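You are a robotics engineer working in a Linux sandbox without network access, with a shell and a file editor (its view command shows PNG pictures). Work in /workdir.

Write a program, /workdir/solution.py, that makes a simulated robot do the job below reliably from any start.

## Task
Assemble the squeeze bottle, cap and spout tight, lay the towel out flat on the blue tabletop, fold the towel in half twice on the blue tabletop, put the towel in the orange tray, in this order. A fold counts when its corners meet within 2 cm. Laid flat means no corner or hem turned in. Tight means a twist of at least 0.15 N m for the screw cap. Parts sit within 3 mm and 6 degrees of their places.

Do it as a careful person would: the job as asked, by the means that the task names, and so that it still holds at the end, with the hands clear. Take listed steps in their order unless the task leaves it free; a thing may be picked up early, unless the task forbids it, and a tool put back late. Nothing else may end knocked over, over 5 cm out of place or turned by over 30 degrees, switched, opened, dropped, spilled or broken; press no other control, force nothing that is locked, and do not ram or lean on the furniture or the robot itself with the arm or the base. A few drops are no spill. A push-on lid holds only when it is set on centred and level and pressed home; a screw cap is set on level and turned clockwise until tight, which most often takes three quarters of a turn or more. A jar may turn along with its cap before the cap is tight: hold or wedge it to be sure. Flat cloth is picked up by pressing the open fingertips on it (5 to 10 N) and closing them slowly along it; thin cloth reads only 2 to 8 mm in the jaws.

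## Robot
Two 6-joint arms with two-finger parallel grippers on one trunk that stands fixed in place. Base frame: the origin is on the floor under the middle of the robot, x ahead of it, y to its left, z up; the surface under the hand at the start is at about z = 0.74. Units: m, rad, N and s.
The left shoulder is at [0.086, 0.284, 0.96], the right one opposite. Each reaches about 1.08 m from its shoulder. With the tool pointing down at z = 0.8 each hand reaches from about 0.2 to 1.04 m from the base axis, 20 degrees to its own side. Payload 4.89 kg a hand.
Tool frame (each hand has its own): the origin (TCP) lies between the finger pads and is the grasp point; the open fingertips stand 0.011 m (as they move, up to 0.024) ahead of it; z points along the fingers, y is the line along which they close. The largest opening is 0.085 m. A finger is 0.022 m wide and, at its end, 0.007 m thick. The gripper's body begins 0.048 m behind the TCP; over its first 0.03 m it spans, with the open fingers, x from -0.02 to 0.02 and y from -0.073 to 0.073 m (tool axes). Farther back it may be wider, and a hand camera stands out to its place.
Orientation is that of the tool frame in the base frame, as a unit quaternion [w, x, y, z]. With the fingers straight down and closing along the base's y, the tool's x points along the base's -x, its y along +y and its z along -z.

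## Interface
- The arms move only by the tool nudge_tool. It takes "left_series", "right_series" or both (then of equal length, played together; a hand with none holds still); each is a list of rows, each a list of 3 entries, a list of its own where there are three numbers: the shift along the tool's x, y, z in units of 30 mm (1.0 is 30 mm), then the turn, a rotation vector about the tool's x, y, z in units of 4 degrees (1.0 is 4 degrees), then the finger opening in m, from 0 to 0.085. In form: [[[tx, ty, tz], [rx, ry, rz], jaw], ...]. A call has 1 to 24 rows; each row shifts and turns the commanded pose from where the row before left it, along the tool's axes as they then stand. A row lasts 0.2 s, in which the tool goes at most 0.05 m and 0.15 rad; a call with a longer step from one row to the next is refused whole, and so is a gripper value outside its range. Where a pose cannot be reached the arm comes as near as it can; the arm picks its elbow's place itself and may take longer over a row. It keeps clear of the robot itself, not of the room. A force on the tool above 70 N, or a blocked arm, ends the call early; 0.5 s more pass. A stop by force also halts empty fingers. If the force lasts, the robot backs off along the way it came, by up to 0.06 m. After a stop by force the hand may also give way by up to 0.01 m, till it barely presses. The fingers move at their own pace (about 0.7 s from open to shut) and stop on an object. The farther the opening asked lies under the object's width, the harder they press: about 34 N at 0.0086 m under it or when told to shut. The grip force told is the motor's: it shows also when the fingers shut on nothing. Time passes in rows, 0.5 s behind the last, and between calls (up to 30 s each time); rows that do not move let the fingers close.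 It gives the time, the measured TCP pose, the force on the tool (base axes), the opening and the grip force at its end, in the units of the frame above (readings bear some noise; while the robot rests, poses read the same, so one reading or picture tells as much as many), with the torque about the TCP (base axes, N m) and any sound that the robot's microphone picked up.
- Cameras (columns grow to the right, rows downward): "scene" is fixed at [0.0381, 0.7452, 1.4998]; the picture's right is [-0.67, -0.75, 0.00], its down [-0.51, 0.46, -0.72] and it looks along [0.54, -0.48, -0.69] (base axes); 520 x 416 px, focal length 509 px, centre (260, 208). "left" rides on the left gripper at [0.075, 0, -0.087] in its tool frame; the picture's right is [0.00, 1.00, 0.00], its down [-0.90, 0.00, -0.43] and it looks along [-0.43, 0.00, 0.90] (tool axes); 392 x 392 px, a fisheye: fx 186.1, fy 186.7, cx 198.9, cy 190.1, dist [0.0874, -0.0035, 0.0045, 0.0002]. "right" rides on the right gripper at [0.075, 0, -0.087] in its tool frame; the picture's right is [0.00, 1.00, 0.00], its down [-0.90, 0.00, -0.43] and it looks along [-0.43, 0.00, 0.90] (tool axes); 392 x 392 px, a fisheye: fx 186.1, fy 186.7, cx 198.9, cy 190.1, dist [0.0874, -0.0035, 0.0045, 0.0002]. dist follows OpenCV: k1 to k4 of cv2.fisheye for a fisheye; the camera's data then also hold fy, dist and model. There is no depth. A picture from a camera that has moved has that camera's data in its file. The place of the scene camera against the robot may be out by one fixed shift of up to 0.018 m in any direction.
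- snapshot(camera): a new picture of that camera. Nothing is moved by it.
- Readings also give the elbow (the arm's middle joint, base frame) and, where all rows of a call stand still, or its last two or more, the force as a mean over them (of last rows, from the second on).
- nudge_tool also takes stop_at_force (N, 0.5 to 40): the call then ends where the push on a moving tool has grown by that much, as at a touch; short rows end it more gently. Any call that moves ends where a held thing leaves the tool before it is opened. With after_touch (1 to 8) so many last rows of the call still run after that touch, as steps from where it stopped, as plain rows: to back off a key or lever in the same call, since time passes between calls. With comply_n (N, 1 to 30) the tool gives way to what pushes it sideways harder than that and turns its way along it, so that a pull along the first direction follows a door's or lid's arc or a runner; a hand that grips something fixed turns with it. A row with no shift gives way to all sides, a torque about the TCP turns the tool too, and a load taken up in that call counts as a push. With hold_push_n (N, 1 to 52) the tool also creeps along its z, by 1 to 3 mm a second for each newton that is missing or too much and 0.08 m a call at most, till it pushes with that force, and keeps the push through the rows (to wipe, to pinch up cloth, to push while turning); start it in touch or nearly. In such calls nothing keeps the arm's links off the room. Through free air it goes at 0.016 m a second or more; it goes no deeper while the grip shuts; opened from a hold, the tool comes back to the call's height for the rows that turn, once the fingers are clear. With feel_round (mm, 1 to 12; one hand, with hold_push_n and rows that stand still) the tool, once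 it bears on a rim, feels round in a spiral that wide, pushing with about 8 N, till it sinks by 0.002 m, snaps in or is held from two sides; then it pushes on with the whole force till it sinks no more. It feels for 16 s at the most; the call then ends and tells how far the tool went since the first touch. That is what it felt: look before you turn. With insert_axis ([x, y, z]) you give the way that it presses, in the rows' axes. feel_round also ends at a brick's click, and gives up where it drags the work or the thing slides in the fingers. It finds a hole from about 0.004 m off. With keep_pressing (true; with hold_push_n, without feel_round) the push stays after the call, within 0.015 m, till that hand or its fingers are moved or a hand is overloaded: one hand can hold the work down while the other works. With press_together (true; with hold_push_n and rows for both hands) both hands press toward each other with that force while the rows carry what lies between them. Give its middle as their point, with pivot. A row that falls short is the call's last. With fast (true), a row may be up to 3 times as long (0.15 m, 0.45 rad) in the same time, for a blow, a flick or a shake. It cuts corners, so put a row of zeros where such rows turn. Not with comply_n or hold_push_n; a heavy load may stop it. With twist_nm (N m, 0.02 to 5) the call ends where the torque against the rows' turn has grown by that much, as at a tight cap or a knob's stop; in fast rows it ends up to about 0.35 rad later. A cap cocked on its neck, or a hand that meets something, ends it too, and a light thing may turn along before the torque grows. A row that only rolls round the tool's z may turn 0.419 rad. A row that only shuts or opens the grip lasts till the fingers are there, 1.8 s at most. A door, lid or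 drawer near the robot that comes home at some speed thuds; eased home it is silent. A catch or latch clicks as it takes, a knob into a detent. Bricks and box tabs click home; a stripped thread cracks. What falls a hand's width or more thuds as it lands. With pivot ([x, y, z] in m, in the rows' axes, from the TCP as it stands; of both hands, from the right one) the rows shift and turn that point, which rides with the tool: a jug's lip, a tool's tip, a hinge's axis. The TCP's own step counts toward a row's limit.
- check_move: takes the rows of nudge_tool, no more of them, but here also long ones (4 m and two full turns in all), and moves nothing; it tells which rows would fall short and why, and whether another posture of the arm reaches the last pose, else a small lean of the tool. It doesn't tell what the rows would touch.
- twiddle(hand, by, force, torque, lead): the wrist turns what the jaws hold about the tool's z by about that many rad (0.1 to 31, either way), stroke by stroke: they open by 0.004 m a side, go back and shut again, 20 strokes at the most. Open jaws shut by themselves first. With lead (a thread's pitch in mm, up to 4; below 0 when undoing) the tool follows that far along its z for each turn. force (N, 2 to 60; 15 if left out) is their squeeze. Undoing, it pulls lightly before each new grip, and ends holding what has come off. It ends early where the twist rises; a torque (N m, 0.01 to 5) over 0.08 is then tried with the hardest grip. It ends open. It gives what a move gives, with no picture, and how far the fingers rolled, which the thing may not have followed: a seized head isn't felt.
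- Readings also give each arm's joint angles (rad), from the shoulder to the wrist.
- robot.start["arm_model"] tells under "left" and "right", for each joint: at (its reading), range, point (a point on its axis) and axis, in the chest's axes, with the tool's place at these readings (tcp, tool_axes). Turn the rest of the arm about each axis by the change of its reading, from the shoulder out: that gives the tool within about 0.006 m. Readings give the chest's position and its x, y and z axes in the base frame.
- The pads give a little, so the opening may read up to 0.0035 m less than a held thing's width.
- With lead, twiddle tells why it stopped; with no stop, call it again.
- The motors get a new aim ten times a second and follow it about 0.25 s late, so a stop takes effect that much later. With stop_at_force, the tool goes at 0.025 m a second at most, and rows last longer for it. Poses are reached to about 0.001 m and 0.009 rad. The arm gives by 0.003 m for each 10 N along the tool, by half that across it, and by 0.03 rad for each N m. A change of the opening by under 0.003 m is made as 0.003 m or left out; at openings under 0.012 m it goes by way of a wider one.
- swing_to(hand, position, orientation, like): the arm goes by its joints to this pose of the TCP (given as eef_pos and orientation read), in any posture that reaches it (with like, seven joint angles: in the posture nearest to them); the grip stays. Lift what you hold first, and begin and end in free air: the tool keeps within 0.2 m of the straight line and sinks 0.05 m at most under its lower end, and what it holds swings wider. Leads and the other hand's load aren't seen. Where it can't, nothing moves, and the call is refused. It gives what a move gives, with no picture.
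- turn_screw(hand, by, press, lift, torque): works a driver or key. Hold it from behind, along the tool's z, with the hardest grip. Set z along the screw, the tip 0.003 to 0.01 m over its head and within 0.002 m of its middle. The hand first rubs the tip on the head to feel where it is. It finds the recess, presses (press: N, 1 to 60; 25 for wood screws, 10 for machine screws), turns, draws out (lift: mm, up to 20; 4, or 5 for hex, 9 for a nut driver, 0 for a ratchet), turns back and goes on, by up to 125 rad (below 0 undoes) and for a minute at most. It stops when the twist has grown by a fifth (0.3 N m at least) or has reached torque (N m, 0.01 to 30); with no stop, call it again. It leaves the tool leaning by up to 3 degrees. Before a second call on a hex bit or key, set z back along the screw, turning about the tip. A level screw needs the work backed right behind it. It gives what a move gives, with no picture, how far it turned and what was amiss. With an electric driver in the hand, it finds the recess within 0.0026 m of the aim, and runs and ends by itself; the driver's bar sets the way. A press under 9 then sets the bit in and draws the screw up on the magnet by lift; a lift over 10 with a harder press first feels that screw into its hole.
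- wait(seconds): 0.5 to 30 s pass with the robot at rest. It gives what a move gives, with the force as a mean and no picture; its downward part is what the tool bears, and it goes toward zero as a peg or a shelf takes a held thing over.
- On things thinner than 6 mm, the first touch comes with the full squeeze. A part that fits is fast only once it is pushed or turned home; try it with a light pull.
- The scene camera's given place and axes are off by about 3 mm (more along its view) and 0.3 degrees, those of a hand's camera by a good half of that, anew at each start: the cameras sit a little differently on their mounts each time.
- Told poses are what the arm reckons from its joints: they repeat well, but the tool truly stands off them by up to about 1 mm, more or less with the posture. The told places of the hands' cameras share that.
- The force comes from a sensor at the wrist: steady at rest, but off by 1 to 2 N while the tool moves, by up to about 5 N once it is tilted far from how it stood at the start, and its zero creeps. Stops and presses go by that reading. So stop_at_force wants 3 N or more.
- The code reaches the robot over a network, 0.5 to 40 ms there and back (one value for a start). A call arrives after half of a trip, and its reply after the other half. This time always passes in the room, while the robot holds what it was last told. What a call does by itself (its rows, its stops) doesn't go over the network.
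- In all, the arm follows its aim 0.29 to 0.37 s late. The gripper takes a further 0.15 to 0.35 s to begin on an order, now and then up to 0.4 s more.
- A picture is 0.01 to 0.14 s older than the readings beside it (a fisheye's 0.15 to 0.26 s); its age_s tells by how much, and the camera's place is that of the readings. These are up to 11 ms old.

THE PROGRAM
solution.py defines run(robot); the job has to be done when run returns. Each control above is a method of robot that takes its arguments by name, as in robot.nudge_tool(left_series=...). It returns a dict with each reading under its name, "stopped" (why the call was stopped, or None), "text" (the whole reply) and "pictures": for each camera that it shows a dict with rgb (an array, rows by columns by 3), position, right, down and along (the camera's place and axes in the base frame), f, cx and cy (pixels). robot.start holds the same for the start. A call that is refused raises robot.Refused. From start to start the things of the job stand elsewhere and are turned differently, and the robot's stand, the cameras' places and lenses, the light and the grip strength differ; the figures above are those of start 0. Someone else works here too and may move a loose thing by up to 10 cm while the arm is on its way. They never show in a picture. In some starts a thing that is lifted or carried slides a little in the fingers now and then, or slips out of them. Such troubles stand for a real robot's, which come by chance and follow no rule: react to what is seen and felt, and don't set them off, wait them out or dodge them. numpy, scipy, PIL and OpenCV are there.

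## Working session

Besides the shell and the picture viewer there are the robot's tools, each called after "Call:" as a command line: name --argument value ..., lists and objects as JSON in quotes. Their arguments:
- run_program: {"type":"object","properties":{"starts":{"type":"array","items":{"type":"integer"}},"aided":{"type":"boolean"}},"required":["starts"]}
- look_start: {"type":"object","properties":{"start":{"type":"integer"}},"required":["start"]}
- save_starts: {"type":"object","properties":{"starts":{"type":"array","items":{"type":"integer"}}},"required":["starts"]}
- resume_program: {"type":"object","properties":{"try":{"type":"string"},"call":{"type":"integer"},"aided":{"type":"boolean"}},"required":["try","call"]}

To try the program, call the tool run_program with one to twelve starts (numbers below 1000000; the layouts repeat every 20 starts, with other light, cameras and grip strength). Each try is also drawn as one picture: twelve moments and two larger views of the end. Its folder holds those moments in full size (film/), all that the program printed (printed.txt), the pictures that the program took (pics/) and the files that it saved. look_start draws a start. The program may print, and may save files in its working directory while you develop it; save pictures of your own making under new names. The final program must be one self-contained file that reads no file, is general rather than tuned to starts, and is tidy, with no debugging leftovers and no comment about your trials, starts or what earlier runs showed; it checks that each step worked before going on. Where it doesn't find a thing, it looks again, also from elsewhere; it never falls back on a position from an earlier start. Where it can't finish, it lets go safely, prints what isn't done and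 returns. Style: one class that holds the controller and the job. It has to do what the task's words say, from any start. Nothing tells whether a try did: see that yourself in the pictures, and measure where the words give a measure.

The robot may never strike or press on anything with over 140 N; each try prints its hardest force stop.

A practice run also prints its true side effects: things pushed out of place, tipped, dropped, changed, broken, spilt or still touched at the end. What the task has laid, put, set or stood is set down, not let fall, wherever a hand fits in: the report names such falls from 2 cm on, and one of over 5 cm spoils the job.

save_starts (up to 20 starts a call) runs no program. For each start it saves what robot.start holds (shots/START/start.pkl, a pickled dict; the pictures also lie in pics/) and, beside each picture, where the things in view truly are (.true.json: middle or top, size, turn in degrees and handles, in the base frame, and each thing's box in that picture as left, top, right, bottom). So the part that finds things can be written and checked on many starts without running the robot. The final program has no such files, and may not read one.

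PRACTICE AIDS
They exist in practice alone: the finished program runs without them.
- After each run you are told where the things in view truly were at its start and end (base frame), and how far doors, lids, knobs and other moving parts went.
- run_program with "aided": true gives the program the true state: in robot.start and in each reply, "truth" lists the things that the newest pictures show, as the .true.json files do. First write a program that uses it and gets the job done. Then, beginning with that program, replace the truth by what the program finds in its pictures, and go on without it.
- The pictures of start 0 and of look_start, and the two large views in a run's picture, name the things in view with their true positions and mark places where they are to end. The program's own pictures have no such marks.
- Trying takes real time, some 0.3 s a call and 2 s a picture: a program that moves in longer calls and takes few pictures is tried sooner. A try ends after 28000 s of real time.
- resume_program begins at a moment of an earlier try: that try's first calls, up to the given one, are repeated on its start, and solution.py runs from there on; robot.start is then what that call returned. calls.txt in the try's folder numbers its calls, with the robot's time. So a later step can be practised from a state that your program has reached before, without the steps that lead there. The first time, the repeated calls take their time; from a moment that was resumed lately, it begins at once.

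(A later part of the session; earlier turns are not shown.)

```bash
cd /workdir; cat src/a_head.py
```

```text
"""Assemble the squeeze bottle, lay the towel out, fold it twice and put it in the tray."""
from itertools import chain
from types import SimpleNamespace

import cv2
import numpy as np
from scipy.spatial.transform import Rotation

HANDS = ("left", "right")
SIDE = {"left": 1.0, "right": -1.0}
UP = np.array([0.0, 0.0, 1.0])
LEFT = np.array([0.0, 1.0])
TABLE = 0.74
OPEN = 0.085
TIPS = 0.024
TRAVEL = TABLE + 0.23
ARM_BASE = {"left": np.array([0.06, 0.42]), "right": np.array([0.06, -0.42])}
TOWEL_LONG, TOWEL_SHORT, MARGIN = 0.435, 0.316, 0.021
INSET = 0.03
HOLDER = 0.05
MOST_YAW = 2.6

# Heights of the bottle's parts where they stand and where they belong.
NECK, SEATED_TUBE, TIGHT_CAP = TABLE + 0.128, TABLE + 0.130, TABLE + 0.140
LOOSE_TUBE, LOOSE_CAP, COLLAR = TABLE + 0.126, TABLE + 0.025, TABLE + 0.062

# Round marks: the radii of a dark middle and of the lighter band round it.
MOUTH = (0.006, 0.009, 0.010, 0.012)
BORE = (0.0, 0.002, 0.004, 0.009)
CAP_HOLE = (0.0, 0.003, 0.005, 0.009)

# Parts that stand: the height of the TCP and of their foot when they are gripped, their width there and the opening asked.
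STANDING = {"bottle": (NECK + 0.01, TABLE, 0.0246, 0.0), "tube": (LOOSE_TUBE + 0.019, TABLE + 0.006, 0.0236, 0.018),
            "cap": (LOOSE_CAP + 0.008, TABLE, 0.0328, 0.0), "spout": (COLLAR + 0.017, COLLAR - 0.018, 0.0127, 0.0)}

# Parts that lie on their side, about the point where they are gripped and with x toward their upper end: their colour and the least
# fit that counts, their outline as bars (from, to, half width), the height and slope of their axis and the way to their foot;
# then the grip: its width and the opening asked, the tool's lean, and how far the point lies ahead of the TCP.
LYING = {
    "bottle": SimpleNamespace(colour="white", least=0.68, bars=[((-0.075, 0), (0.022, 0), 0.028), ((0, 0), (0.035, 0), 0.02), ((0, 0), (0.053, 0), 0.012)],
                              rest=0.028, slope=0.0, foot=0.075, size=0.055, squeeze=0.048, lean=-0.35, ahead=0.003),
    "tube": SimpleNamespace(colour="white", least=0.55, bars=[((-0.125, 0), (-0.01, 0), 0.003), ((-0.019, 0), (-0.005, 0), 0.01)],
                            rest=0.0124, slope=0.075, foot=0.125, size=0.0236, squeeze=0.018, lean=0.0, ahead=0.0136),
    "cap": SimpleNamespace(colour="cap", least=0.55, bars=[((-0.0125, 0), (0.0125, 0), 0.0165)],
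                           rest=0.0145, slope=0.0, foot=0.0145, size=0.0328, squeeze=0.0, lean=-0.6, ahead=0.018),
    "spout": SimpleNamespace(colour="yellow", least=0.45, bars=[((-0.022, 0), (0.016, 0), 0.0033), ((-0.012, 0), (0.002, 0), 0.0065), ((0.015, 0), (0.027, 0.02), 0.0025)],
                             rest=0.0065, slope=0.0, foot=0.022, size=0.0127, squeeze=0.0, lean=0.0, ahead=0.019)}

# Where the hand needs room on the table, about the TCP and with the camera at -x.
HAND = np.array([[0, 0.035], [0, -0.035], [0, 0.06], [0, -0.06], [-0.05, 0], [-0.075, 0.015], [-0.075, -0.015], [-0.095, 0]])

# A step that may be tried again, and a thing that can't be found.
Failed, Lost = RuntimeError, LookupError


def unit(v):
    v = np.asarray(v, float)
    return v / np.linalg.norm(v)


def norm(v):
    return float(np.linalg.norm(v))


def at(xy, z):
    return np.array([xy[0], xy[1], z], float)


def across(v):
    """The plane vector turned a quarter to the left."""
    return np.array([-v[1], v[0]], float)


def heading(v):
    return float(np.arctan2(v[1], v[0]))


def toward(angle):
    return np.array([np.cos(angle), np.sin(angle)])


def wrap(angle):
    return (angle + np.pi) % (2 * np.pi) - np.pi


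def turned(axis, angle):
    return Rotation.from_rotvec(unit(axis) * angle).as_matrix()


def down(yaw=0.0):
    """Tool axes with the fingers down and the camera looking along yaw."""
    return turned(UP, yaw) @ np.diag([-1.0, 1.0, -1.0])


def leaned(axes, way, angle):
    """The axes with the fingertips swung by angle toward a direction of the plane."""
    return turned([way[1], -way[0], 0.0], angle) @ axes


def within_reach(hand, position):
    """The position, drawn in toward the arm's base as far as a hand that points down needs it."""
    offset = position[:2] - ARM_BASE[hand]
    limit = np.sqrt(0.835 - (position[2] - 0.71) ** 2)
    return at(ARM_BASE[hand] + offset * min(1.0, limit / norm(offset)), position[2])


def project(pic, points):
    """Pixels (column, row) of base-frame points in a hand camera's picture."""
    d = np.asarray(points, float) - pic["position"]
    x, y, z = d @ pic["right"], d @ pic["down"], d @ pic["along"]
    r = np.hypot(x, y) + 1e-12
    t = np.arctan2(r, z)
    s = t * (1 + np.polyval([*pic["dist"][::-1], 0.0], t * t)) / r
    return np.stack([pic["cx"] - 0.5 + pic["f"] * x * s, pic["cy"] - 0.5 + pic["fy"] * y * s], -1)


def unhidden(pic, uv):
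    """Which pixels show the room, not the open gripper or the lens's rim."""
    u, v = (uv[..., 0] - pic["cx"]) / pic["f"], (uv[..., 1] - pic["cy"]) / pic["fy"]
    rows, columns = pic["rgb"].shape[:2]
    inside = (uv[..., 0] > 1) & (uv[..., 0] < columns - 2) & (uv[..., 1] > 1) & (uv[..., 1] < rows - 2)
    return inside & (np.hypot(u, v) < 1.15) & ((v < 0.12) | (pic["open"] & (np.abs(u) < 0.3) & (v < 0.56)))


def colours(rgb):
    """Log red over blue, log green over blue and log brightness."""
    log = np.log(rgb.astype(np.float32) + 6)
    return np.stack([log[..., 0] - log[..., 2], log[..., 1] - log[..., 2], log.mean(-1)], -1)


def table_colour(pic):
    """The colour of the tabletop, which is the bluest large thing in any view."""
    c = colours(cv2.GaussianBlur(pic["rgb"], (0, 0), 1.5))[::2, ::2].reshape(-1, 3)
    c = c[c[:, 2] > 4.3]
    return np.median(c[c[:, 0] < np.percentile(c[:, 0], 8) + 0.12], axis=0)


def plan_view(pic, centre, half, cell, z=TABLE):
    """The picture laid on a level plane, with its colours relative to the tabletop's."""
    steps = half - (np.arange(round(2 * half / cell)) + 0.5) * cell
    xy = np.stack(np.meshgrid(centre[0] + steps, centre[1] + steps, indexing="ij"), -1)
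    uv = project(pic, np.dstack([xy, np.full(xy.shape[:2], z)])).astype(np.float32)
    rgb = cv2.remap(cv2.GaussianBlur(pic["rgb"], (0, 0), 0.6), uv[..., 0], uv[..., 1], cv2.INTER_LINEAR)
    warm, green, light = np.moveaxis(colours(rgb) - table_colour(pic), -1, 0)
    seen = unhidden(pic, uv)
    return SimpleNamespace(
        xy=xy, cell=cell, eye=pic["position"], rgb=rgb, seen=seen, warm=warm, green=green, light=light,
        blue=seen & (warm < 0.2) & (green < 0.3) & (light > -0.9),
        white=seen & (np.abs(warm - 0.36) < 0.14) & (light > -0.5),
        red=seen & (warm - green > 0.6) & (green < 0.48),
        orange=seen & (warm > 0.9) & (green > 0.52),
        yellow=seen & (warm > 0.65) & (green > 0.62 * warm),
        cap=seen & (green - warm > 0.3))


def whole_view(pic, z=TABLE):
    return plan_view(pic, (0.7, 0.0), 0.85, 0.0025, z)


def cells(view, points):
    """The index of points of the plane in the images of a plan view."""
    index = np.round((view.xy[0, 0] - points) / view.cell).astype(int).clip(0, len(view.xy) - 1)
    return index[..., 0], index[..., 1]


def sample(view, image, points):
    return image[cells(view, points)]


def clearance(view, things):
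    """The distance of each place from the nearest thing."""
    return cv2.distanceTransform((~things).astype(np.uint8), cv2.DIST_L2, 5) * view.cell


def band_kernel(cell, inner, outer, sector=None):
    """A filter that averages over a ring, or over one eighth of it."""
    steps = np.arange(-round(outer / cell), round(outer / cell) + 1) * cell
    x, y = np.meshgrid(steps, steps, indexing="ij")
    kernel = (np.hypot(x, y) >= inner) & (np.hypot(x, y) <= outer)
    if sector is not None and inner > 0:
        kernel &= np.abs(wrap(np.arctan2(y, x) - sector * np.pi / 4)) <= np.pi / 8
    return (kernel / kernel.sum()).astype(np.float32)


def band_mean(view, image, inner, outer, sector=None):
    return cv2.filter2D(image.astype(np.float32), -1, band_kernel(view.cell, inner, outer, sector))


def peaks(view, score, least, apart=0.03):
    """The places where a score is highest, best first."""
    score, found = score.copy(), []
    while score.max() > least and len(found) < 3:
        found.append(view.xy.reshape(-1, 2)[score.argmax()])
        score[np.linalg.norm(view.xy - found[-1], axis=-1) < apart] = least
    return found


def find_mark(pic, guess, z, radii, reach):
    """The middle of a round mark at height z within reach of a guess, or None."""
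    view = plan_view(pic, guess, reach + 0.015, 0.0004, z)
    inner, outer = (np.array([band_mean(view, view.light, *band, k) for k in range(8)]) for band in (radii[:2], radii[2:]))
    contrast = np.sort(outer - inner, axis=0)
    if radii is CAP_HOLE:
        coloured = band_mean(view, view.cap, 0.004, 0.014) > 0.6
    else:
        coloured = band_mean(view, view.seen & (np.abs(view.warm - 0.36) < 0.14), 0.0, 0.0105) > 0.9
    even = (contrast[:3].mean(0) - 2 * outer.std(0)) * (coloured & (np.linalg.norm(view.xy - guess, axis=-1) < reach))
    if even.max() < 0.19:
        return None
    near = np.linalg.norm(view.xy - view.xy.reshape(-1, 2)[even.argmax()], axis=-1) < 0.003
    score = contrast.mean(0)[near]
    return np.average(view.xy[near], axis=0, weights=(score - 0.7 * score.max()).clip(0))


def find_spout(pic, guess, reach):
    """The middle of the spout's collar in the holder and the heading of its nozzle, seen from straight above, or None."""
    view = plan_view(pic, guess, reach + 0.03, 0.0004, COLLAR)
    stout = band_mean(view, view.yellow, 0.0, 0.0065) * (band_mean(view, view.cap, 0.0, 0.02) < 0.02)
    stout[np.linalg.norm(view.xy - guess, axis=-1) > reach] = 0
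    if stout.max() < 0.7:
        return None
    spout = blob(view.yellow, stout == stout.max())
    stem = view.xy[spout & (stout > 0.9 * stout.max())].mean(0)
    nozzle = view.xy[spout & (np.linalg.norm(view.xy - stem, axis=-1) > 0.009)]
    if len(nozzle) < 30 or fit_box(view.xy[spout])[2] > 0.046 or sample(view, band_mean(view, view.blue, 0.008, 0.016), stem) > 0.3:
        return None
    along = unit(nozzle.mean(0) - stem)
    back = np.percentile((view.xy[spout] - stem) @ along, 0.7)
    return stem + (back + 0.006) * along, heading(along)


def find_top(pic, guess):
    """The middle of the standing bottle near a guess and how many parts are on it, or None."""
    view = plan_view(pic, guess, 0.05, 0.0005, TIGHT_CAP)
    capped = band_mean(view, view.cap | view.yellow, 0.0, 0.016)
    if capped.max() > 0.85 and band_mean(view, view.yellow, 0.0, 0.016)[capped > 0.85].min() > 0.12:
        return view.xy[capped > capped.max() - 0.03].mean(0), 3
    for parts, z, radii in ((2, TIGHT_CAP, CAP_HOLE), (0, NECK, MOUTH), (1, SEATED_TUBE, BORE)):
        place = find_mark(pic, guess, z, radii, 0.03)
        if place is not None:
            return place, parts
    return None


def outline_points(part, step):
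    """Points that fill a lying part's outline, and points of a band round it."""
    steps = np.arange(-0.14, 0.07, step) + step / 3
    points = np.stack(np.meshgrid(steps, step * np.arange(-round(0.04 / step), round(0.04 / step) + 1)), -1).reshape(-1, 2)
    beyond = []
    for start, end, half in part.bars:
        offset, along = points - np.add(start, end) / 2, np.subtract(end, start)
        beyond.append(np.maximum(np.abs(offset @ unit(along)) - norm(along) / 2, np.abs(offset @ across(unit(along))) - half))
    beyond = np.min(beyond, axis=0)
    return points[beyond < 0], points[(beyond > step / 2) & (beyond < step * 1.5 + 0.001)]


def fit_outline(view, shown, part, places, angles, step):
    """For each place, how well the part's outline fits what is shown there at best, and its axes in that fit."""
    body, band = (points[::1 + len(points) * len(places) // 150000] for points in outline_points(part, step))
    frames = np.array([[toward(a), side * across(toward(a))] for a in angles for side in (1, -1)])
    scores = np.array([sample(view, shown, places[:, None] + body @ f).mean(1)
                       * (1 - sample(view, shown, places[:, None] + band @ f).mean(1)) for f in frames])
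    return scores.max(0), frames[scores.argmax(0)]


def likely_places(pics, part, allowed):
    """The places where the pictures of the whole table may show a lying part, best first."""
    views = [whole_view(pic, TABLE + part.rest * 0.8) for pic in pics]
    view, shown = views[0], np.sum([getattr(v, part.colour) for v in views], axis=0) / (np.sum([v.seen for v in views], axis=0) + 0.2)
    near = allowed & (band_mean(view, shown, 0.0, 0.01) > 0.1) & (band_mean(view, shown, part.size, part.size + 0.01) < 0.6)
    near[::2] = near[:, ::2] = False
    score = np.zeros(near.shape)
    if near.any():
        score[near] = fit_outline(view, shown, part, view.xy[near], np.radians(np.arange(0, 360, 4)), 0.003)[0]
    return peaks(view, score, 0.2)


def fit_lying(pic, part, guess, base):
    """The best fit near a guess of a part that lies at that height over the table."""
    view = plan_view(pic, guess, 0.18, 0.001, TABLE + base + part.rest * 0.8)
    shown = cv2.GaussianBlur(getattr(view, part.colour).astype(np.float32), (0, 0), 1.0)
    place, angle = guess, 0.0
    for reach, grain, sweep, turn in ((0.03, 0.003, 180, 4), (0.003, 0.0005, 5, 1)):
        steps = np.arange(-reach, reach + 1e-6, grain)
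        places = place + np.stack(np.meshgrid(steps, steps), -1).reshape(-1, 2)
        scores, frames = fit_outline(view, shown, part, places, angle + np.radians(np.arange(-sweep, sweep, turn)), max(grain, 0.001))
        place, frame = places[scores.argmax()], frames[scores.argmax()]
        angle = heading(frame[0])
    return SimpleNamespace(place=place, up=frame[0], base=base, frame=frame, view=view, score=scores.max() - base)


def find_lying(pic, part, guess):
    """A part that lies near a guess, on the table or on something low, with the points it covers and the room round it; or None."""
    found = max((fit_lying(pic, part, guess, base) for base in (0.0, HOLDER)), key=lambda fit: fit.score)
    if found.score < part.least:
        return None
    view, own = found.view, np.zeros(found.view.seen.shape, bool)
    own[cells(view, found.place + outline_points(part, 0.001)[0] @ found.frame)] = True
    found.points = view.xy[getattr(view, part.colour) & grown(own, 9)]
    found.room = clearance(view, opened(view.seen & (view.warm > 0.2) & ~grown(own, 11), 3))
    return found


def crowding(found, middle, yaw, width):
    """How badly a grip on a lying part is hemmed in by other things."""
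    frame = np.array([toward(yaw), across(toward(yaw))])
    fingers = np.array([(x, side * (width / 2 + y)) for x in (-0.009, 0, 0.009) for side in (-1, 1) for y in (0.005, 0.01, 0.014)])
    return (15 * (0.004 - sample(found.view, found.room, middle + fingers @ frame)).clip(0).sum()
            + (0.03 - sample(found.view, found.room, middle + HAND @ frame)).clip(0).sum())


def clearest_grip(found):
    """The middle, yaw and width of the grip on a lying part that keeps the hand clearest of other things."""
    centre, options = found.points.mean(0), []
    for spot in found.points[::1 + len(found.points) // 60]:
        for yaw in np.linspace(-MOST_YAW, MOST_YAW, 21):
            side = across(toward(yaw))
            between = (found.points[np.abs((found.points - spot) @ toward(yaw)) < 0.012] - spot) @ side
            middle, width = spot + side * (between.max() + between.min()) / 2, np.ptp(between)
            cost = crowding(found, middle, yaw, width) + 2 * width + 10 * (width > 0.066) + 1.5 * norm(middle - centre) + 0.005 * abs(yaw)
            options.append((cost, middle, yaw, width))
    return min(options, key=lambda option: option[0])[1:]


def bottle_likeness(pic, places):
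    """How well the picture fits a bottle that stands at each of the places, and where it can tell."""
    rows, columns = pic["rgb"].shape[:2]
    warm = (colours(cv2.GaussianBlur(pic["rgb"], (0, 0), 0.6)) - table_colour(pic))[..., 0]
    white, blue = np.abs(warm - 0.36) < 0.14, warm < 0.2
    ray = places - pic["position"][:2]
    side = ray[..., ::-1] * [-1, 1] / (np.linalg.norm(ray, axis=-1, keepdims=True) + 1e-9)

    def share(mask, spots):
        uv = np.array([project(pic, np.dstack([places + offset * side, np.full(places.shape[:2], TABLE + z)]))
                       for offset, z in spots])
        hit = mask[uv[..., 1].round().astype(int).clip(0, rows - 1), uv[..., 0].round().astype(int).clip(0, columns - 1)]
        return hit.mean(0), unhidden(pic, uv).all(0)

    inside, seen = share(white, [(s * 0.022, z) for s in (-1, 0, 1) for z in (0.003, 0.03, 0.09)] + [(0, 0.11), (0, 0.127)])
    beside, _ = share(blue, [(s * 0.037, z) for s in (-1, 1) for z in (0.003, 0.03, 0.06, 0.09)])
    return inside ** 3 * (0.3 + 0.7 * beside), seen


def disc(size):
    size = max(1, round(size)) | 1
    return cv2.getStructuringElement(cv2.MORPH_ELLIPSE, (size, size))


def opened(mask, size):
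    return cv2.morphologyEx(mask.astype(np.uint8), cv2.MORPH_OPEN, disc(size)) > 0


def hull(mask):
    if not mask.any():
        return mask
    return cv2.fillConvexPoly(np.zeros(mask.shape, np.uint8), cv2.convexHull(cv2.findNonZero(mask.astype(np.uint8))), 1) > 0


def grown(mask, size):
    return cv2.dilate(mask.astype(np.uint8), disc(size)) > 0


def filled(mask):
    outlines, _ = cv2.findContours(mask.astype(np.uint8), cv2.RETR_EXTERNAL, cv2.CHAIN_APPROX_NONE)
    return cv2.drawContours(np.zeros(mask.shape, np.uint8), outlines, -1, 1, -1) > 0


def blob(mask, weight):
    """The connected part of mask that holds the most of weight; empty if none holds any."""
    count, labels = cv2.connectedComponents(mask.astype(np.uint8))
    score = np.bincount(labels[mask & weight], minlength=count)
    return (labels == score.argmax()) & mask


def outline(view, mask):
    """The points round a connected mask, in order."""
    lines, _ = cv2.findContours(mask.astype(np.uint8), cv2.RETR_EXTERNAL, cv2.CHAIN_APPROX_NONE)
    line = max(lines, key=len)[:, 0]
    return view.xy[line[:, 1], line[:, 0]]


def farthest(points, direction, depth=0.001):
    """The middle of the points that lie farthest along a direction."""
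    reach = points @ unit(direction)
    best = points[reach.argmax()]
    return points[(reach >= reach.max() - depth) & (np.linalg.norm(points - best, axis=1) < 0.02)].mean(0)


def fit_line(points):
    middle = points.mean(0)
    return middle, np.linalg.svd(points - middle, full_matrices=False)[2][0]


def fit_box(points):
    """Middle, long axis, length and width of the smallest rectangle round the points."""
    (x, y), (a, b), angle = cv2.minAreaRect((points * 1000).astype(np.float32))
    axis = toward(np.radians(angle))
    return np.array([x, y]) / 1000, axis if a >= b else across(axis), max(a, b) / 1000, min(a, b) / 1000


def inside(box, points, margin=0.0):
    offset = points - box.middle
    return (np.abs(offset @ box.axis) < box.length / 2 + margin) & (np.abs(offset @ across(box.axis)) < box.width / 2 + margin)


def behind(view, box):
    """Where a box that stands on the table covers a plan view."""
    shares = np.linspace(0, box.height / (view.eye[2] - TABLE), 3)
    return np.any([inside(box, view.xy + (view.eye[:2] - view.xy) * s, 0.004) for s in shares], axis=0)


def measure_towel(view, mask):
    """The box round the towel's outline, the outline's corners (far or near, left or right) and how well they fill the box."""
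    rim = outline(view, mask)
    middle, axis, _, _ = fit_box(rim)
    axis = max(axis, across(axis), key=lambda a: abs(a[1]))
    left = axis * np.sign(axis[1])
    far = -across(left)
    depth, breadth = np.ptp(rim @ far), np.ptp(rim @ left)
    corners = {(i, j): farthest(rim, i * far + j * left) for i in (-1, 1) for j in (-1, 1)}
    blunt = max(norm(middle + (i * depth * far + j * breadth * left) / 2 - c) for (i, j), c in corners.items())
    area = mask.sum() * view.cell ** 2
    return SimpleNamespace(view=view, mask=mask, stripes=opened(view.red & mask, 9), rim=rim, middle=middle, left=left, far=far,
                           corners=corners, depth=depth, breadth=breadth, blunt=blunt, fill=area / (depth * breadth),
                           spread=area / (TOWEL_LONG * TOWEL_SHORT))


def hem_lies_out(towel, end):
    """Whether the near (-1) or far (1) hem shows at full length, with its whole white margin outside the stripe."""
    right, left = towel.corners[end, -1], towel.corners[end, 1]
    if norm(left - right) < TOWEL_LONG - 0.012:
        return False
    along = unit(left - right)
    steps, offsets = np.arange(0.006, norm(left - right) - 0.006, 0.004), np.arange(-0.07, 0.05, 0.001)
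    points = right + steps[:, None, None] * along - end * offsets[None, :, None] * across(along)
    hem, stripe = (np.where(sample(towel.view, image, points), offsets, np.nan) for image in (towel.mask, towel.stripes))
    return bool((np.fmax.reduce(hem, axis=1) - np.fmax.reduce(stripe, axis=1) >= MARGIN - 0.005).all())


def stripe_pieces(towel):
    """The long pieces of stripe that run sideways, longest first, each with a spot inside either end and its side, near (-1) or far (1)."""
    count, labels = cv2.connectedComponents(towel.stripes.astype(np.uint8))
    pieces = []
    for label in range(1, count):
        points = towel.view.xy[labels == label]
        middle, along = fit_line(points)
        reach = (points - middle) @ along * np.copysign(1, along[1])
        if np.ptp(reach) > 0.22 and abs(along[1]) > 0.6:
            right, left = (points[np.abs((s * reach).max() - INSET - s * reach) < 0.012].mean(0) for s in (-1, 1))
            end = 1 if (towel.view.xy[towel.mask].mean(0) - right) @ across(left - right) > 0 else -1
            pieces.append(SimpleNamespace(length=np.ptp(reach), right=right, left=left, end=end))
    return sorted(pieces, key=lambda p: -p.length)


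def trailing_path(start, end, length):
    """A path for cloth that hangs by that length: its lower end is set down and dragged, and the rest follows."""
    way, spare = np.sign(end - start), abs(end - start) - length
    path = [(start, length + 0.03), (start + 0.01 * way, length + 0.01), (start + 0.06 * way, length - 0.02),
            (start + (0.06 + spare) * way, length - 0.04), (end - 0.015 * way, 0.024), (end, 0.009)]
    return [(depth, 0, height, 0) for depth, height in path]


def hem_path(end, overhang):
    """A path that lays the towel down by one hem. The other trails, drawn over the table's edge or dragged on the top."""
    length = TOWEL_SHORT - 0.052
    if end < 0:
        return trailing_path(*((0.31, -0.012) if overhang else (0.35, 0.05)), length)
    return [(depth, 0, height, 0) for depth, height in ((-0.06, 0.32), (-0.06, 0.17), (0.03, 0.16), (0.2, 0.09), (0.295, 0.024), (0.31, 0.009))]


def sideways_path(end, side, slack):
    """A path that lays the towel down so that the side that dangles trails as well."""
    path = [(0.0, 1, 0.35), (0.02, 1, 0.29), (0.08, 1, 0.24), (0.19, 1, 0.17), (0.23, 0.7, 0.12), (0.29, 0.07, 0.03), (0.30, 0, 0.009)]
    return [(0.01 + way if end > 0 else 0.35 - way, side * (min(0.14, 2 * slack + 0.02) * trail - slack), height, 0) for way, trail, height in path]
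```

```bash
cd /workdir; cat src/b_motion.py src/c_survey.py src/f_run.py; cat dev/bt.py
```

```text
class Job:
    """The controller of both arms and the steps of the job."""

    def __init__(self, robot):
        self.robot = robot
        self.now = robot.start
        self.jaw = {h: OPEN if self.width(h) > 0.08 else 0.0 for h in HANDS}
        self.mount = {h: np.zeros(3) for h in HANDS}
        self.map = self.edge = self.pictures = None
        self.places, self.leads, self.surveys = {}, {}, 0
        self.held = self.origin = self.foot = self.lean = self.upright = None
        self.spot = self.parts = self.nozzle = None
        self.steadied = self.tight = self.snapped = False
        self.held_end = 1
        self.misses = self.passes = self.short_passes = self.slack = 0
        self.doubled = self.last_loose = None
        self.done = [False] * 4

    # ---- readings and motion ----

    def call(self, name, **arguments):
        try:
            reply = getattr(self.robot, name)(**arguments)
        except self.robot.Refused as error:
            raise Failed(str(error)) from error
        if "left_eef_pos" in reply:
            self.now = reply
        return reply

    def pos(self, hand):
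        return np.array(self.now[hand + "_eef_pos"], float)

    def axes(self, hand):
        return Rotation.from_quat(np.roll(self.now[hand + "_orientation"], -1)).as_matrix()

    def width(self, hand):
        return self.now[hand + "_grip_width"]

    def force(self, hand):
        return np.array(self.now[hand + "_force"], float)

    def picture(self, hand):
        pic = dict(self.call("snapshot", camera=hand)["pictures"][hand], open=self.width(hand) > 0.08)
        pic["position"] = pic["position"] + self.axes(hand) @ self.mount[hand]
        return pic

    def rows(self, hand, poses):
        """The rows that lead from the hand's present pose through (position, axes, jaw) poses."""
        p, r = self.pos(hand), self.axes(hand)
        rows = []
        for q, s, jaw in poses:
            turn = Rotation.from_matrix(r.T @ s).as_rotvec() / np.radians(4)
            rows.append([(r.T @ (q - p) / 0.03).tolist(), turn.tolist(), float(jaw)])
            p, r = q, s
        return rows

    def sampled(self, stations, step, turn):
        """Stations ({hand: (position, axes, jaw)}, any of them None to keep it) cut into rows' worth of poses."""
        last = {h: (self.pos(h), self.axes(h), self.jaw[h]) for h in HANDS if any(h in s for s in stations)}
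        poses = []
        for station in stations:
            goal = {h: tuple(old if new is None else np.asarray(new, float)
                             for old, new in zip(last[h], (*station.get(h, ()), None, None, None))) for h in last}
            spin = {h: [Rotation.from_matrix(pose[h][1] @ down().T).as_rotvec() for pose in (last, goal)] for h in last}
            length = max(max(norm(goal[h][0] - last[h][0]) / step, norm(spin[h][1] - spin[h][0]) / turn) for h in last)
            count = max(1, int(np.ceil(length - 1e-6)))
            for t in np.arange(1, count + 1) / count:
                poses.append({h: ((1 - t) * last[h][0] + t * goal[h][0],
                                  Rotation.from_rotvec((1 - t) * spin[h][0] + t * spin[h][1]).as_matrix() @ down(),
                                  goal[h][2]) for h in last})
            last = goal
        return poses

    def play(self, series, **options):
        """Run {hand: rows}. True if a touch or twist that was asked for ended it; any other stop is an error."""
        stopped = self.call("nudge_tool", **{h + "_series": rows for h, rows in series.items()}, **options)["stopped"]
        self.jaw.update({h: rows[-1][2] for h, rows in series.items()})
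        if stopped and "asked" not in stopped:
            raise Failed(stopped)
        return bool(stopped)

    def miss(self, station):
        return max(max(norm(self.pos(h) - p), 0.05 * Rotation.from_matrix(self.axes(h).T @ r).magnitude())
                   for h, (p, r, _) in station.items())

    def move(self, *stations, step=0.04, turn=0.115, rest=0, within=0.005, **options):
        """Go through the stations in straight lines. True if a touch that was asked for ended it."""
        poses = self.sampled(stations, step, turn)
        poses += poses[-1:] * rest
        for first in range(0, len(poses), 24):
            part = poses[first:first + 24]
            if self.play({h: self.rows(h, [p[h] for p in part]) for h in part[0]}, **options):
                return True
            if self.miss(part[-1]) > within:
                self.call("wait", seconds=0.5)
            if self.miss(part[-1]) > 0.03:
                raise Failed("a pose is out of reach")
        if self.miss(poses[-1]) > within:
            mend = self.sampled(poses[-1:] * 2, step, turn)[:24]
            if self.play({h: self.rows(h, [p[h] for p in mend]) for h in mend[0]}, **options):
                return True
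            if self.miss(poses[-1]) > 0.012:
                raise Failed("a pose is out of reach")
        return False

    def go(self, hand, position=None, axes=None, jaw=None, **options):
        return self.move({hand: (position, axes, jaw)}, **options)

    def shift(self, hand, by, **options):
        return self.go(hand, self.pos(hand) + by, **options)

    def stand(self, hand, jaws, **options):
        """Rows that only set the fingers."""
        return self.play({hand: [[[0, 0, 0], [0, 0, 0], float(w)] for w in jaws]}, **options)

    def lower(self, hand, z, force=4, step=0.003):
        """Go straight down to z at most. True if the hand met something."""
        return self.go(hand, at(self.pos(hand), z), step=step, stop_at_force=force)

    def can_reach(self, *stations):
        """Whether the arms get through the stations in straight lines."""
        series = {h + "_series": self.rows(h, [(*s[h][:2], self.jaw[h]) for s in stations]) for h in stations[0]}
        return "fall short" not in self.call("check_move", **series)["text"]

    def rise(self, height, hands=HANDS):
        low = {h: (within_reach(h, at(self.pos(h), height)),) for h in hands if self.pos(h)[2] < height - 0.005}
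        if low:
            self.move(low, step=0.03)

    def hanging(self):
        """How much higher the left hand must keep for what hangs from it."""
        return 0.06 if self.held == "tube" else 0.0

    def travel(self, hand, position, axes, jaw=None, height=TRAVEL, **options):
        """Go up, across and down to a pose."""
        level = max(height + self.hanging(), position[2])
        self.move({hand: (within_reach(hand, at(self.pos(hand), max(level, self.pos(hand)[2]))),)},
                  {hand: (within_reach(hand, at(position, level)), axes, jaw)}, {hand: (position,)}, rest=1, **options)

    def parked(self, hand):
        return np.array([0.40, SIDE[hand] * 0.52, TABLE + 0.30]), down(), OPEN

    # ---- the table as a whole ----

    def survey(self):
        """Look over the table from high up, each time from other places: its top, its front edge, the tray and where the parts may be."""
        hands = ["left"] if self.steadied else HANDS
        back, out = ((0.0, 0.0), (0.07, 0.12), (0.035, 0.06))[self.surveys % 3]
        self.surveys += 1
        self.rise(TABLE + 0.30, hands)
        self.pictures = []
        for x, y in ((0.52, 0.44), (0.76, 0.54), (0.72, 0.22)):
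            self.move({h: (np.array([x - back, SIDE[h] * (y + out), TABLE + 0.35]), down(), None if self.held and h == "left" else OPEN)
                       for h in hands}, rest=1)
            self.pictures += [self.picture(h) for h in hands]
        if "right" in hands:
            self.go("right", *self.parked("right"))
            self.places["tray"] = self.find_tray(self.pictures) or self.places.get("tray")
        self.read_table(self.pictures)

    def read_table(self, pics):
        views = [whole_view(pic) for pic in pics]
        view = views[0]
        bare = opened(np.any([v.blue for v in views], axis=0), 3)
        bare = blob(bare, bare)
        x, y = view.xy[..., 0], view.xy[..., 1]
        edge = float(np.median(np.where(bare, x, 9.0).min(0)[bare.any(0)]))
        top = (x > edge + 0.008) & (y > y[bare].min() + 0.015) & (y < y[bare].max() - 0.015)
        view.things = opened(top & ~bare, 3)
        self.map, self.edge = view, edge
        small = top & (band_mean(view, opened(view.things, 0.11 / view.cell), 0.0, 0.03) < 0.75)
        near = np.linalg.norm(view.xy - ARM_BASE["left"], axis=-1) < 0.92
        view.open = top & near & (band_mean(view, bare, 0.035, 0.05) > 0.25)
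        small &= near
        around = small * band_mean(view, bare, 0.025, 0.055)
        uncapped = self.agreed(pics, COLLAR, "cap", 0.02) < 0.01
        self.leads = {"tube": [], "cap": peaks(view, self.agreed(pics, LOOSE_CAP, "cap", 0.014) * around.clip(0) ** 0.5, 0.15),
                      "spout": peaks(view, self.agreed(pics, COLLAR, "yellow", 0.007) * around * uncapped, 0.03)}
        coarse = SimpleNamespace(xy=view.xy[::2, ::2])
        likeness, seen = np.array([bottle_likeness(pic, coarse.xy) for pic in pics]).swapaxes(0, 1)
        covered = small & (band_mean(view, view.things, 0.0, 0.02) > 0.8)
        alone = covered * band_mean(view, bare, 0.04, 0.06).clip(0) ** 0.5
        self.leads["bottle"] = peaks(coarse, (likeness * seen).sum(0) / (seen.sum(0) + 0.5) * alone[::2, ::2], 0.25)

    def agreed(self, pics, z, colour, radius):
        """The share of a colour round each place at height z, as the pictures that show the place agree on it."""
        views = [whole_view(pic, z) for pic in pics]
        shares = np.array([band_mean(v, getattr(v, colour), 0.0, radius) for v in views])
        return (shares.clip(0) ** 0.5).sum(0) ** 2 / (np.sum([v.seen for v in views], axis=0) + 0.5) ** 2

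    def find_tray(self, pics):
        """The middle of the tray and the direction of its long side, or None."""
        views = [whole_view(pic, TABLE + 0.035) for pic in pics]
        votes = np.sum([v.orange for v in views], axis=0)
        against = np.sum([v.blue for v in views], axis=0)
        mask = opened((votes > 0) & (against == 0), 5)
        mask = blob(mask, mask)
        middle, axis, length, width = fit_box(views[0].xy[mask]) if mask.any() else (None, None, 0, 0)
        if width < 0.18:
            return None
        return SimpleNamespace(middle=middle, axis=axis * np.sign(axis[0]), length=length, width=width, height=0.035)

    def locate_tray(self):
        """Look at the tray where it was last seen, as it may have been moved; else look over the table."""
        for _ in range(5):
            old = self.places.get("tray")
            self.places["tray"] = new = old and self.find_tray([self.look_down(old.middle)])
            if new is None:
                self.survey()
            elif norm(new.middle - old.middle) < 0.02:
                return
        raise Lost("the tray is not in sight")

    def lane(self):
        """The y of the strip beside the tray where the towel is worked on."""
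        tray = self.places["tray"]
        rim = tray.middle[1] + (abs(tray.axis[0]) * tray.width + abs(tray.axis[1]) * tray.length) / 2
        return rim + TOWEL_LONG / 2 + 0.022

    def room(self, *ignored):
        """The distance of each place from the nearest thing, leaving out what lies in the (middle, radius) discs."""
        things = self.map.things.copy()
        for middle, radius in ignored:
            things[np.linalg.norm(self.map.xy - middle, axis=-1) < radius] = False
        return clearance(self.map, things)

    def mark(self, middle, radius, taken):
        self.map.things[np.linalg.norm(self.map.xy - middle, axis=-1) < radius] = taken

    def roomy_axes(self, spot, radius):
        """Downward axes that keep the fingers and the camera clear of whatever stands round a spot."""
        room = self.room((spot, radius))

        def cost(yaw):
            clear = sample(self.map, room, spot + HAND @ turned(UP, yaw)[:2, :2].T)
            return ((0.04 - clear).clip(0) ** 2).sum() + 2e-5 * abs(yaw)

        return down(min(np.radians(np.arange(-135, 136, 15)), key=cost))

    def side_axes(self, position, lean):
        """Axes for the left hand that lean that far with the camera on top, from a side where the wrist has room."""
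        room = self.room((position[:2], 0.06))

        def cost(angle):
            behind = position[:2] - np.outer(np.arange(0.06, 0.34, 0.03), toward(angle))
            return (0.07 - sample(self.map, room, behind)).clip(0).sum() + 0.1 * abs(angle + 2.3)

        for angle in sorted(np.radians(np.arange(-195, -74, 15)), key=cost):
            axes = leaned(down(angle + np.pi), toward(angle), lean)
            if self.can_reach(*[{"left": (position + height * UP, axes)} for height in (0.15, 0.0)]):
                return axes
        raise Failed("the hand can't come from the side")

    def free_spot(self):
        """A place with room all round, in easy reach of the left hand."""
        spots = np.array([self.in_lane(depth) + y * LEFT for depth in np.arange(0.1, 0.33, 0.02) for y in np.arange(-0.1, 0.61, 0.02)])
        strain = np.abs(np.linalg.norm(spots - ARM_BASE["left"], axis=1) - 0.55)
        return spots[(sample(self.map, self.room(), spots).clip(0, 0.15) - strain.clip(0.18) - 0.05 * strain).argmax()]

    def work_spot(self, bottle):
        """A place for the bottle well beside the towel's lane, with room for both hands; where it stands, if that will do."""
        room = self.room((bottle, 0.05))
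        spots = [self.in_lane(depth) + y * LEFT for depth in np.arange(0.06, 0.27, 0.01) for y in np.arange(0.40, 0.51, 0.01)]

        def cost(spot):
            depth, aside = spot - self.in_lane(0.0)
            behind = spot - np.outer([0.08, 0.12, 0.16], unit(spot - ARM_BASE["right"]))
            return (30 * max(0.0, 0.11 - sample(self.map, room, spot)) + 3 * (0.04 - sample(self.map, room, behind)).clip(0).sum()
                    + 30 * max(0.0, norm(spot - ARM_BASE["right"]) - 1.03) + 30 * max(0.0, 0.39 - aside) + 0.5 * aside
                    + 1.5 * abs(depth - 0.16) + 0.2 * (spot is not bottle))

        return min([bottle, *spots], key=cost)

    def low_way(self, start, end):
        """A point to go by so that the bottle, carried low, passes clear of other things; or None."""
        room = self.room((start, 0.05))
        for aside in sorted(np.arange(-0.16, 0.17, 0.02), key=abs):
            via = (start + end) / 2 + aside * across(unit(end - start))
            way = np.vstack([np.linspace(start, via, 30), np.linspace(via, end, 30)])
            if via[0] > self.edge + 0.06 and sample(self.map, room, way).min() > 0.042:
                return via
        return None



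    # ---- the whole job ----

    def run(self):
        steps = ("assembling the bottle", "laying the towel out", "folding the towel", "putting the towel in the tray")
        try:
            self.survey()
            if self.places["tray"] is None:
                self.locate_tray()
            self.do_bottle()
            self.do_towel()
        except (Failed, Lost) as error:
            print("Stopped:", error)
        try:
            if self.done[0]:
                self.set_down()
            else:
                self.clear_hands()
            self.rise(TABLE + 0.30)
        except Failed as error:
            print("Could not withdraw:", error)
        missing = [step for step, done in zip(steps, self.done) if not done]
        print("Not done: " + ", ".join(missing) if missing else "The job is done.")


def run(robot):
    Job(robot).run()


def helpers(j, h="left"):
    last = {}
    def tell(tag):
        pic = j.picture(h)
        cv2.imwrite("s%03d_%s.png" % (j.calls, tag), pic["rgb"][..., ::-1])
        log(tag, j.calls, "pos", j.pos(h), "w", j.width(h), "F", j.force(h), "T", j.now["left_wrist_torque"], "q6", j.now["left_joint angles"][-1], j.now.get("stopped") or "")
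        for n in ("squeeze bottle", "dip tube", "screw cap", "spout", "dip tube holder"):
            t = j.truth.get(n)
            if t:
                d = [v for k, v in t.items() if k not in ("name", "box", "size")]
                if last.get(n) != d: log("     ", n, d)
                last[n] = d
    def exact(p, R, jaw=None):
        j.go(h, p, R, jaw, rest=2)
        if norm(j.pos(h) - p) > 0.0004: j.go(h, p, R, rest=2)
    return tell, exact
```

```bash
cd /workdir; for s in 0 3; do echo == $s; cut -c1-230 runs/046_start$s/log.txt | head -70; done
```

```text
== 0
 survey 10 edge 0.3612 tray [0.6112, -0.3162] {'tube': [], 'cap': [[0.471, 0.439]], 'spout': [[0.754, 0.391], [0.781, 0.379]], 'bottle': [[0.739, 0.539], [0.734, 0.434], [0.854, 0.459]]}
 locate 12 bottle 0 err [-0.1, -0.1]
      26 squeeze bottle [0.592, 0.438, 0.804] tilt 0
 locate 26 bottle 0 err [-0.5, 0.5]
 mount [-0.1301, 0.7745, -0.2664]
 locate 36 tube  err [0.7, 0.5]
      45 dip tube [0.622, 0.439, 0.956] tilt 0 inhand [-0.4, -0.5, 81.5]
 locate 45 bottle 0 err [-0.5, 1.3]
   46 heard: thud
   46 mishap stopped in row 3 (left hand): the held thing left the tool; the commanded pose is now the measured one
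      54 dip tube [0.591, 0.439, 0.81] tilt 0
 survey 62 edge 0.3588 tray [0.6088, -0.3162] {'tube': [], 'cap': [[0.469, 0.441]], 'spout': [[0.754, 0.396], [0.769, 0.369]], 'bottle': [[0.594, 0.444], [0.749, 0.414], [0.864, 0.454]]}
 locate 64 bottle 1 err [0.8, 0.4]
 locate 66 cap  err [-0.9, 1.7]
      75 screw cap [0.608, 0.439, 0.957] tilt 0 inhand [-0.7, -0.1, 21.0]
 locate 75 bottle 1 err [0.9, 0.5]
      81 squeeze bottle [0.591, 0.44, 0.804] tilt 0
 locate 81 bottle 1 err [0.4, 0.2]
  cap top 0.8798
      94 screw cap [0.591, 0.44, 0.867] tilt 0
 locate 94 bottle 2 err [-0.2, 0.8]
 locate 96 spout  err [0.7, 1.9]
   108 heard: thud
DROP spout 109
   109 mishap dropped on purpose
      120 spout [0.629, 0.39, 0.745] tilt 90
 survey 128 edge 0.3612 tray [0.61, -0.3162] {'tube': [], 'cap': [], 'spout': [[0.636, 0.371], [0.614, 0.399]], 'bottle': [[0.744, 0.424], [0.589, 0.444], [0.854, 0.459]]}
 locate 134 bottle 1 err [119.7, -4.5]
   140 mishap the bottle is not in the fingers
 survey 154 edge 0.3637 tray [0.6112, -0.3162] {'tube': [], 'cap': [], 'spout': [[0.626, 0.399], [0.639, 0.364], [0.596, 0.389]], 'bottle': [[0.744, 0.419], [0.854, 0.464], [0.589, 0.444]]}
 locate 160 bottle 1 err [119.5, -4.7]
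   164 mishap the bottle is not in the fingers
 survey 178 edge 0.3612 tray [0.6088, -0.3162] {'tube': [], 'cap': [], 'spout': [[0.631, 0.379]], 'bottle': [[0.739, 0.429], [0.589, 0.434], [0.864, 0.454]]}
 locate 182 bottle 1 err [121.2, -5.2]
   188 mishap the bottle is not in the fingers
 survey 202 edge 0.3612 tray [0.61, -0.3162] {'tube': [], 'cap': [], 'spout': [[0.636, 0.371], [0.614, 0.399]], 'bottle': [[0.744, 0.424], [0.589, 0.439], [0.854, 0.459]]}
 locate 212 bottle 2 err [-0.7, 0.6]
 lying 218 spout [0.6342, 0.3832] -170 base 0.0 score 0.6624 ([0.629, 0.39, 0.745], 90)
   221 mishap the fingers met something on the way to the spout
 survey 235 edge 0.3612 tray [0.61, -0.3162] {'tube': [], 'cap': [], 'spout': [[0.639, 0.364], [0.626, 0.399], [0.596, 0.389]], 'bottle': [[0.749, 0.414], [0.814, 0.604], [0.854, 0.459]]}
 locate 243 bottle 1 err [119.3, -5.7]
   249 mishap the bottle is not in the fingers
 survey 263 edge 0.3588 tray [0.6088, -0.3162] {'tube': [], 'cap': [], 'spout': [[0.631, 0.381]], 'bottle': [[0.589, 0.429], [0.739, 0.429], [0.859, 0.454]]}
 locate 267 bottle 2 err [-0.5, 0.7]
 lying 271 spout [0.6337, 0.3832] -170 base 0.0 score 0.6517 ([0.629, 0.39, 0.745], 90)
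   275 mishap the fingers met something on the way to the spout
 survey 289 edge 0.3612 tray [0.6112, -0.3162] {'tube': [], 'cap': [], 'spout': [[0.636, 0.371], [0.614, 0.399]], 'bottle': [[0.744, 0.424], [0.589, 0.439], [0.859, 0.464]]}
EXC <run_path>.Stop: cap ['guarded:1573', 'f:1625', 'do_bottle:1052', 'find:1475', 'find:806', 'pinpoint:786', 'look_at:770', 'picture:1458', 'picture:519', 'call:1597']
== 3
 survey 10 edge 0.3612 tray [0.6088, -0.3113] {'tube': [], 'cap': [[0.814, 0.509]], 'spout': [[0.691, 0.416]], 'bottle': [[0.679, 0.304], [0.714, 0.454], [0.704, 0.424]]}
 locate 12 bottle 0 err [0.1, 0.2]
   19 mishap stopped in row 9 (left hand): the held thing left the tool; the commanded pose is now the measured one
      25 squeeze bottle [0.598, 0.373, 0.804] tilt 0
 survey 33 edge 0.3588 tray [0.61, -0.3125] {'tube': [], 'cap': [[0.811, 0.509], [0.781, 0.509]], 'spout': [[0.691, 0.411]], 'bottle': [[0.594, 0.369], [0.699, 0.434], [0.824, 0.399]]}
 locate 35 bottle 0 err [-0.9, 0.0]
      51 squeeze bottle [0.519, 0.442, 0.804] tilt 0
 locate 51 bottle 0 err [-0.8, 0.4]
 mount [-1.7674, 0.518, 1.3158]
 locate 61 tube  err [1.5, 0.3]
   71 heard: thud, thud
DROP tube 72
   72 mishap dropped on purpose
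      80 dip tube [0.63, 0.341, 0.747] tilt 86
 survey 88 edge 0.3612 tray [0.6112, -0.3125] {'tube': [], 'cap': [[0.814, 0.509]], 'spout': [[0.694, 0.416]], 'bottle': [[0.524, 0.444], [0.819, 0.409], [0.834, 0.604]]}
 locate 90 bottle 0 err [0.9, 1.1]
 locate 96 tube  err [66.2, 114.9]
   104 mishap the tube is not in the fingers
 survey 118 edge 0.3612 tray [0.6112, -0.3113] {'tube': [], 'cap': [[0.814, 0.509]], 'spout': [[0.694, 0.416]], 'bottle': [[0.524, 0.444], [0.704, 0.419], [0.819, 0.604]]}
 locate 120 bottle 0 err [0.6, 1.2]
 locate 126 tube  err [66.2, 114.9]
   131 mishap the tube is not in the fingers
 survey 145 edge 0.3612 tray [0.6088, -0.3125] {'tube': [], 'cap': [[0.814, 0.509], [0.784, 0.511]], 'spout': [[0.691, 0.416], [0.694, 0.386]], 'bottle': [[0.524, 0.444], [0.824, 0.609], [0.824, 0.399]]}
 locate 147 bottle 0 err [0.7, 0.9]
 locate 153 tube  err [66.5, 115.1]
   158 mishap the tube is not in the fingers
 survey 172 edge 0.3612 tray [0.61, -0.3125] {'tube': [], 'cap': [[0.814, 0.509]], 'spout': [[0.694, 0.416]], 'bottle': [[0.519, 0.444], [0.699, 0.444], [0.834, 0.604]]}
 locate 174 bottle 0 err [0.6, 1.0]
 locate 180 tube  err [66.0, 114.5]
   184 mishap the tube is not in the fingers
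 survey 198 edge 0.3612 tray [0.61, -0.3113] {'tube': [], 'cap': [[0.814, 0.509]], 'spout': [[0.694, 0.416]], 'bottle': [[0.519, 0.444], [0.704, 0.419], [0.814, 0.604]]}
 locate 200 bottle 0 err [0.8, 0.9]
 locate 206 tube  err [66.1, 114.5]
   212 mishap the tube is not in the fingers
 survey 226 edge 0.3612 tray [0.6075, -0.315] {'tube': [], 'cap': [[0.814, 0.509], [0.784, 0.511]], 'spout': [[0.694, 0.414]], 'bottle': [[0.524, 0.444], [0.584, 0.174], [0.819, 0.399]]}
 locate 228 bottle 0 err [0.7, 1.0]
 locate 234 tube  err [66.1, 114.9]
   242 mishap the tube is not in the fingers
 survey 256 edge 0.3612 tray [0.61, -0.3125] {'tube': [], 'cap': [[0.814, 0.509]], 'spout': [[0.694, 0.416]], 'bottle': [[0.519, 0.449], [0.819, 0.409], [0.834, 0.604]]}
 locate 260 bottle 0 err [0.6, 0.8]
 locate 266 tube  err [66.2, 114.6]
   274 mishap the tube is not in the fingers
 survey 288 edge 0.3612 tray [0.61, -0.3125] {'tube': [], 'cap': [[0.814, 0.509]], 'spout': [[0.694, 0.416]], 'bottle': [[0.519, 0.444], [0.704, 0.419], [0.814, 0.604]]}
 locate 290 bottle 0 err [0.7, 1.0]
 locate 296 tube  err [66.0, 115.0]
   302 mishap the tube is not in the fingers
 survey 316 edge 0.3612 tray [0.6075, -0.3125] {'tube': [], 'cap': [[0.814, 0.509], [0.784, 0.511]], 'spout': [[0.694, 0.414], [0.691, 0.384]], 'bottle': [[0.524, 0.444], [0.819, 0.609], [0.819, 0.399]]}
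 locate 318 bottle 0 err [0.8, 0.8]
 locate 324 tube  err [66.0, 114.9]
   332 mishap the tube is not in the fingers
 survey 346 edge 0.3612 tray [0.61, -0.3113] {'tube': [], 'cap': [[0.814, 0.509]], 'spout': [[0.694, 0.416]], 'bottle': [[0.519, 0.444], [0.824, 0.409], [0.819, 0.604]]}
 locate 348 bottle 0 err [0.3, 1.0]
 locate 354 tube  err [66.5, 114.6]
EXC <run_path>.Stop: cap ['guarded:1573', 'f:1625', 'do_bottle:1064', 'fit_tube:990', 'take:1601', 'take:869', 'grasp:847', 'go:583', 'move:568', 'play:552', 'call:1597']
```

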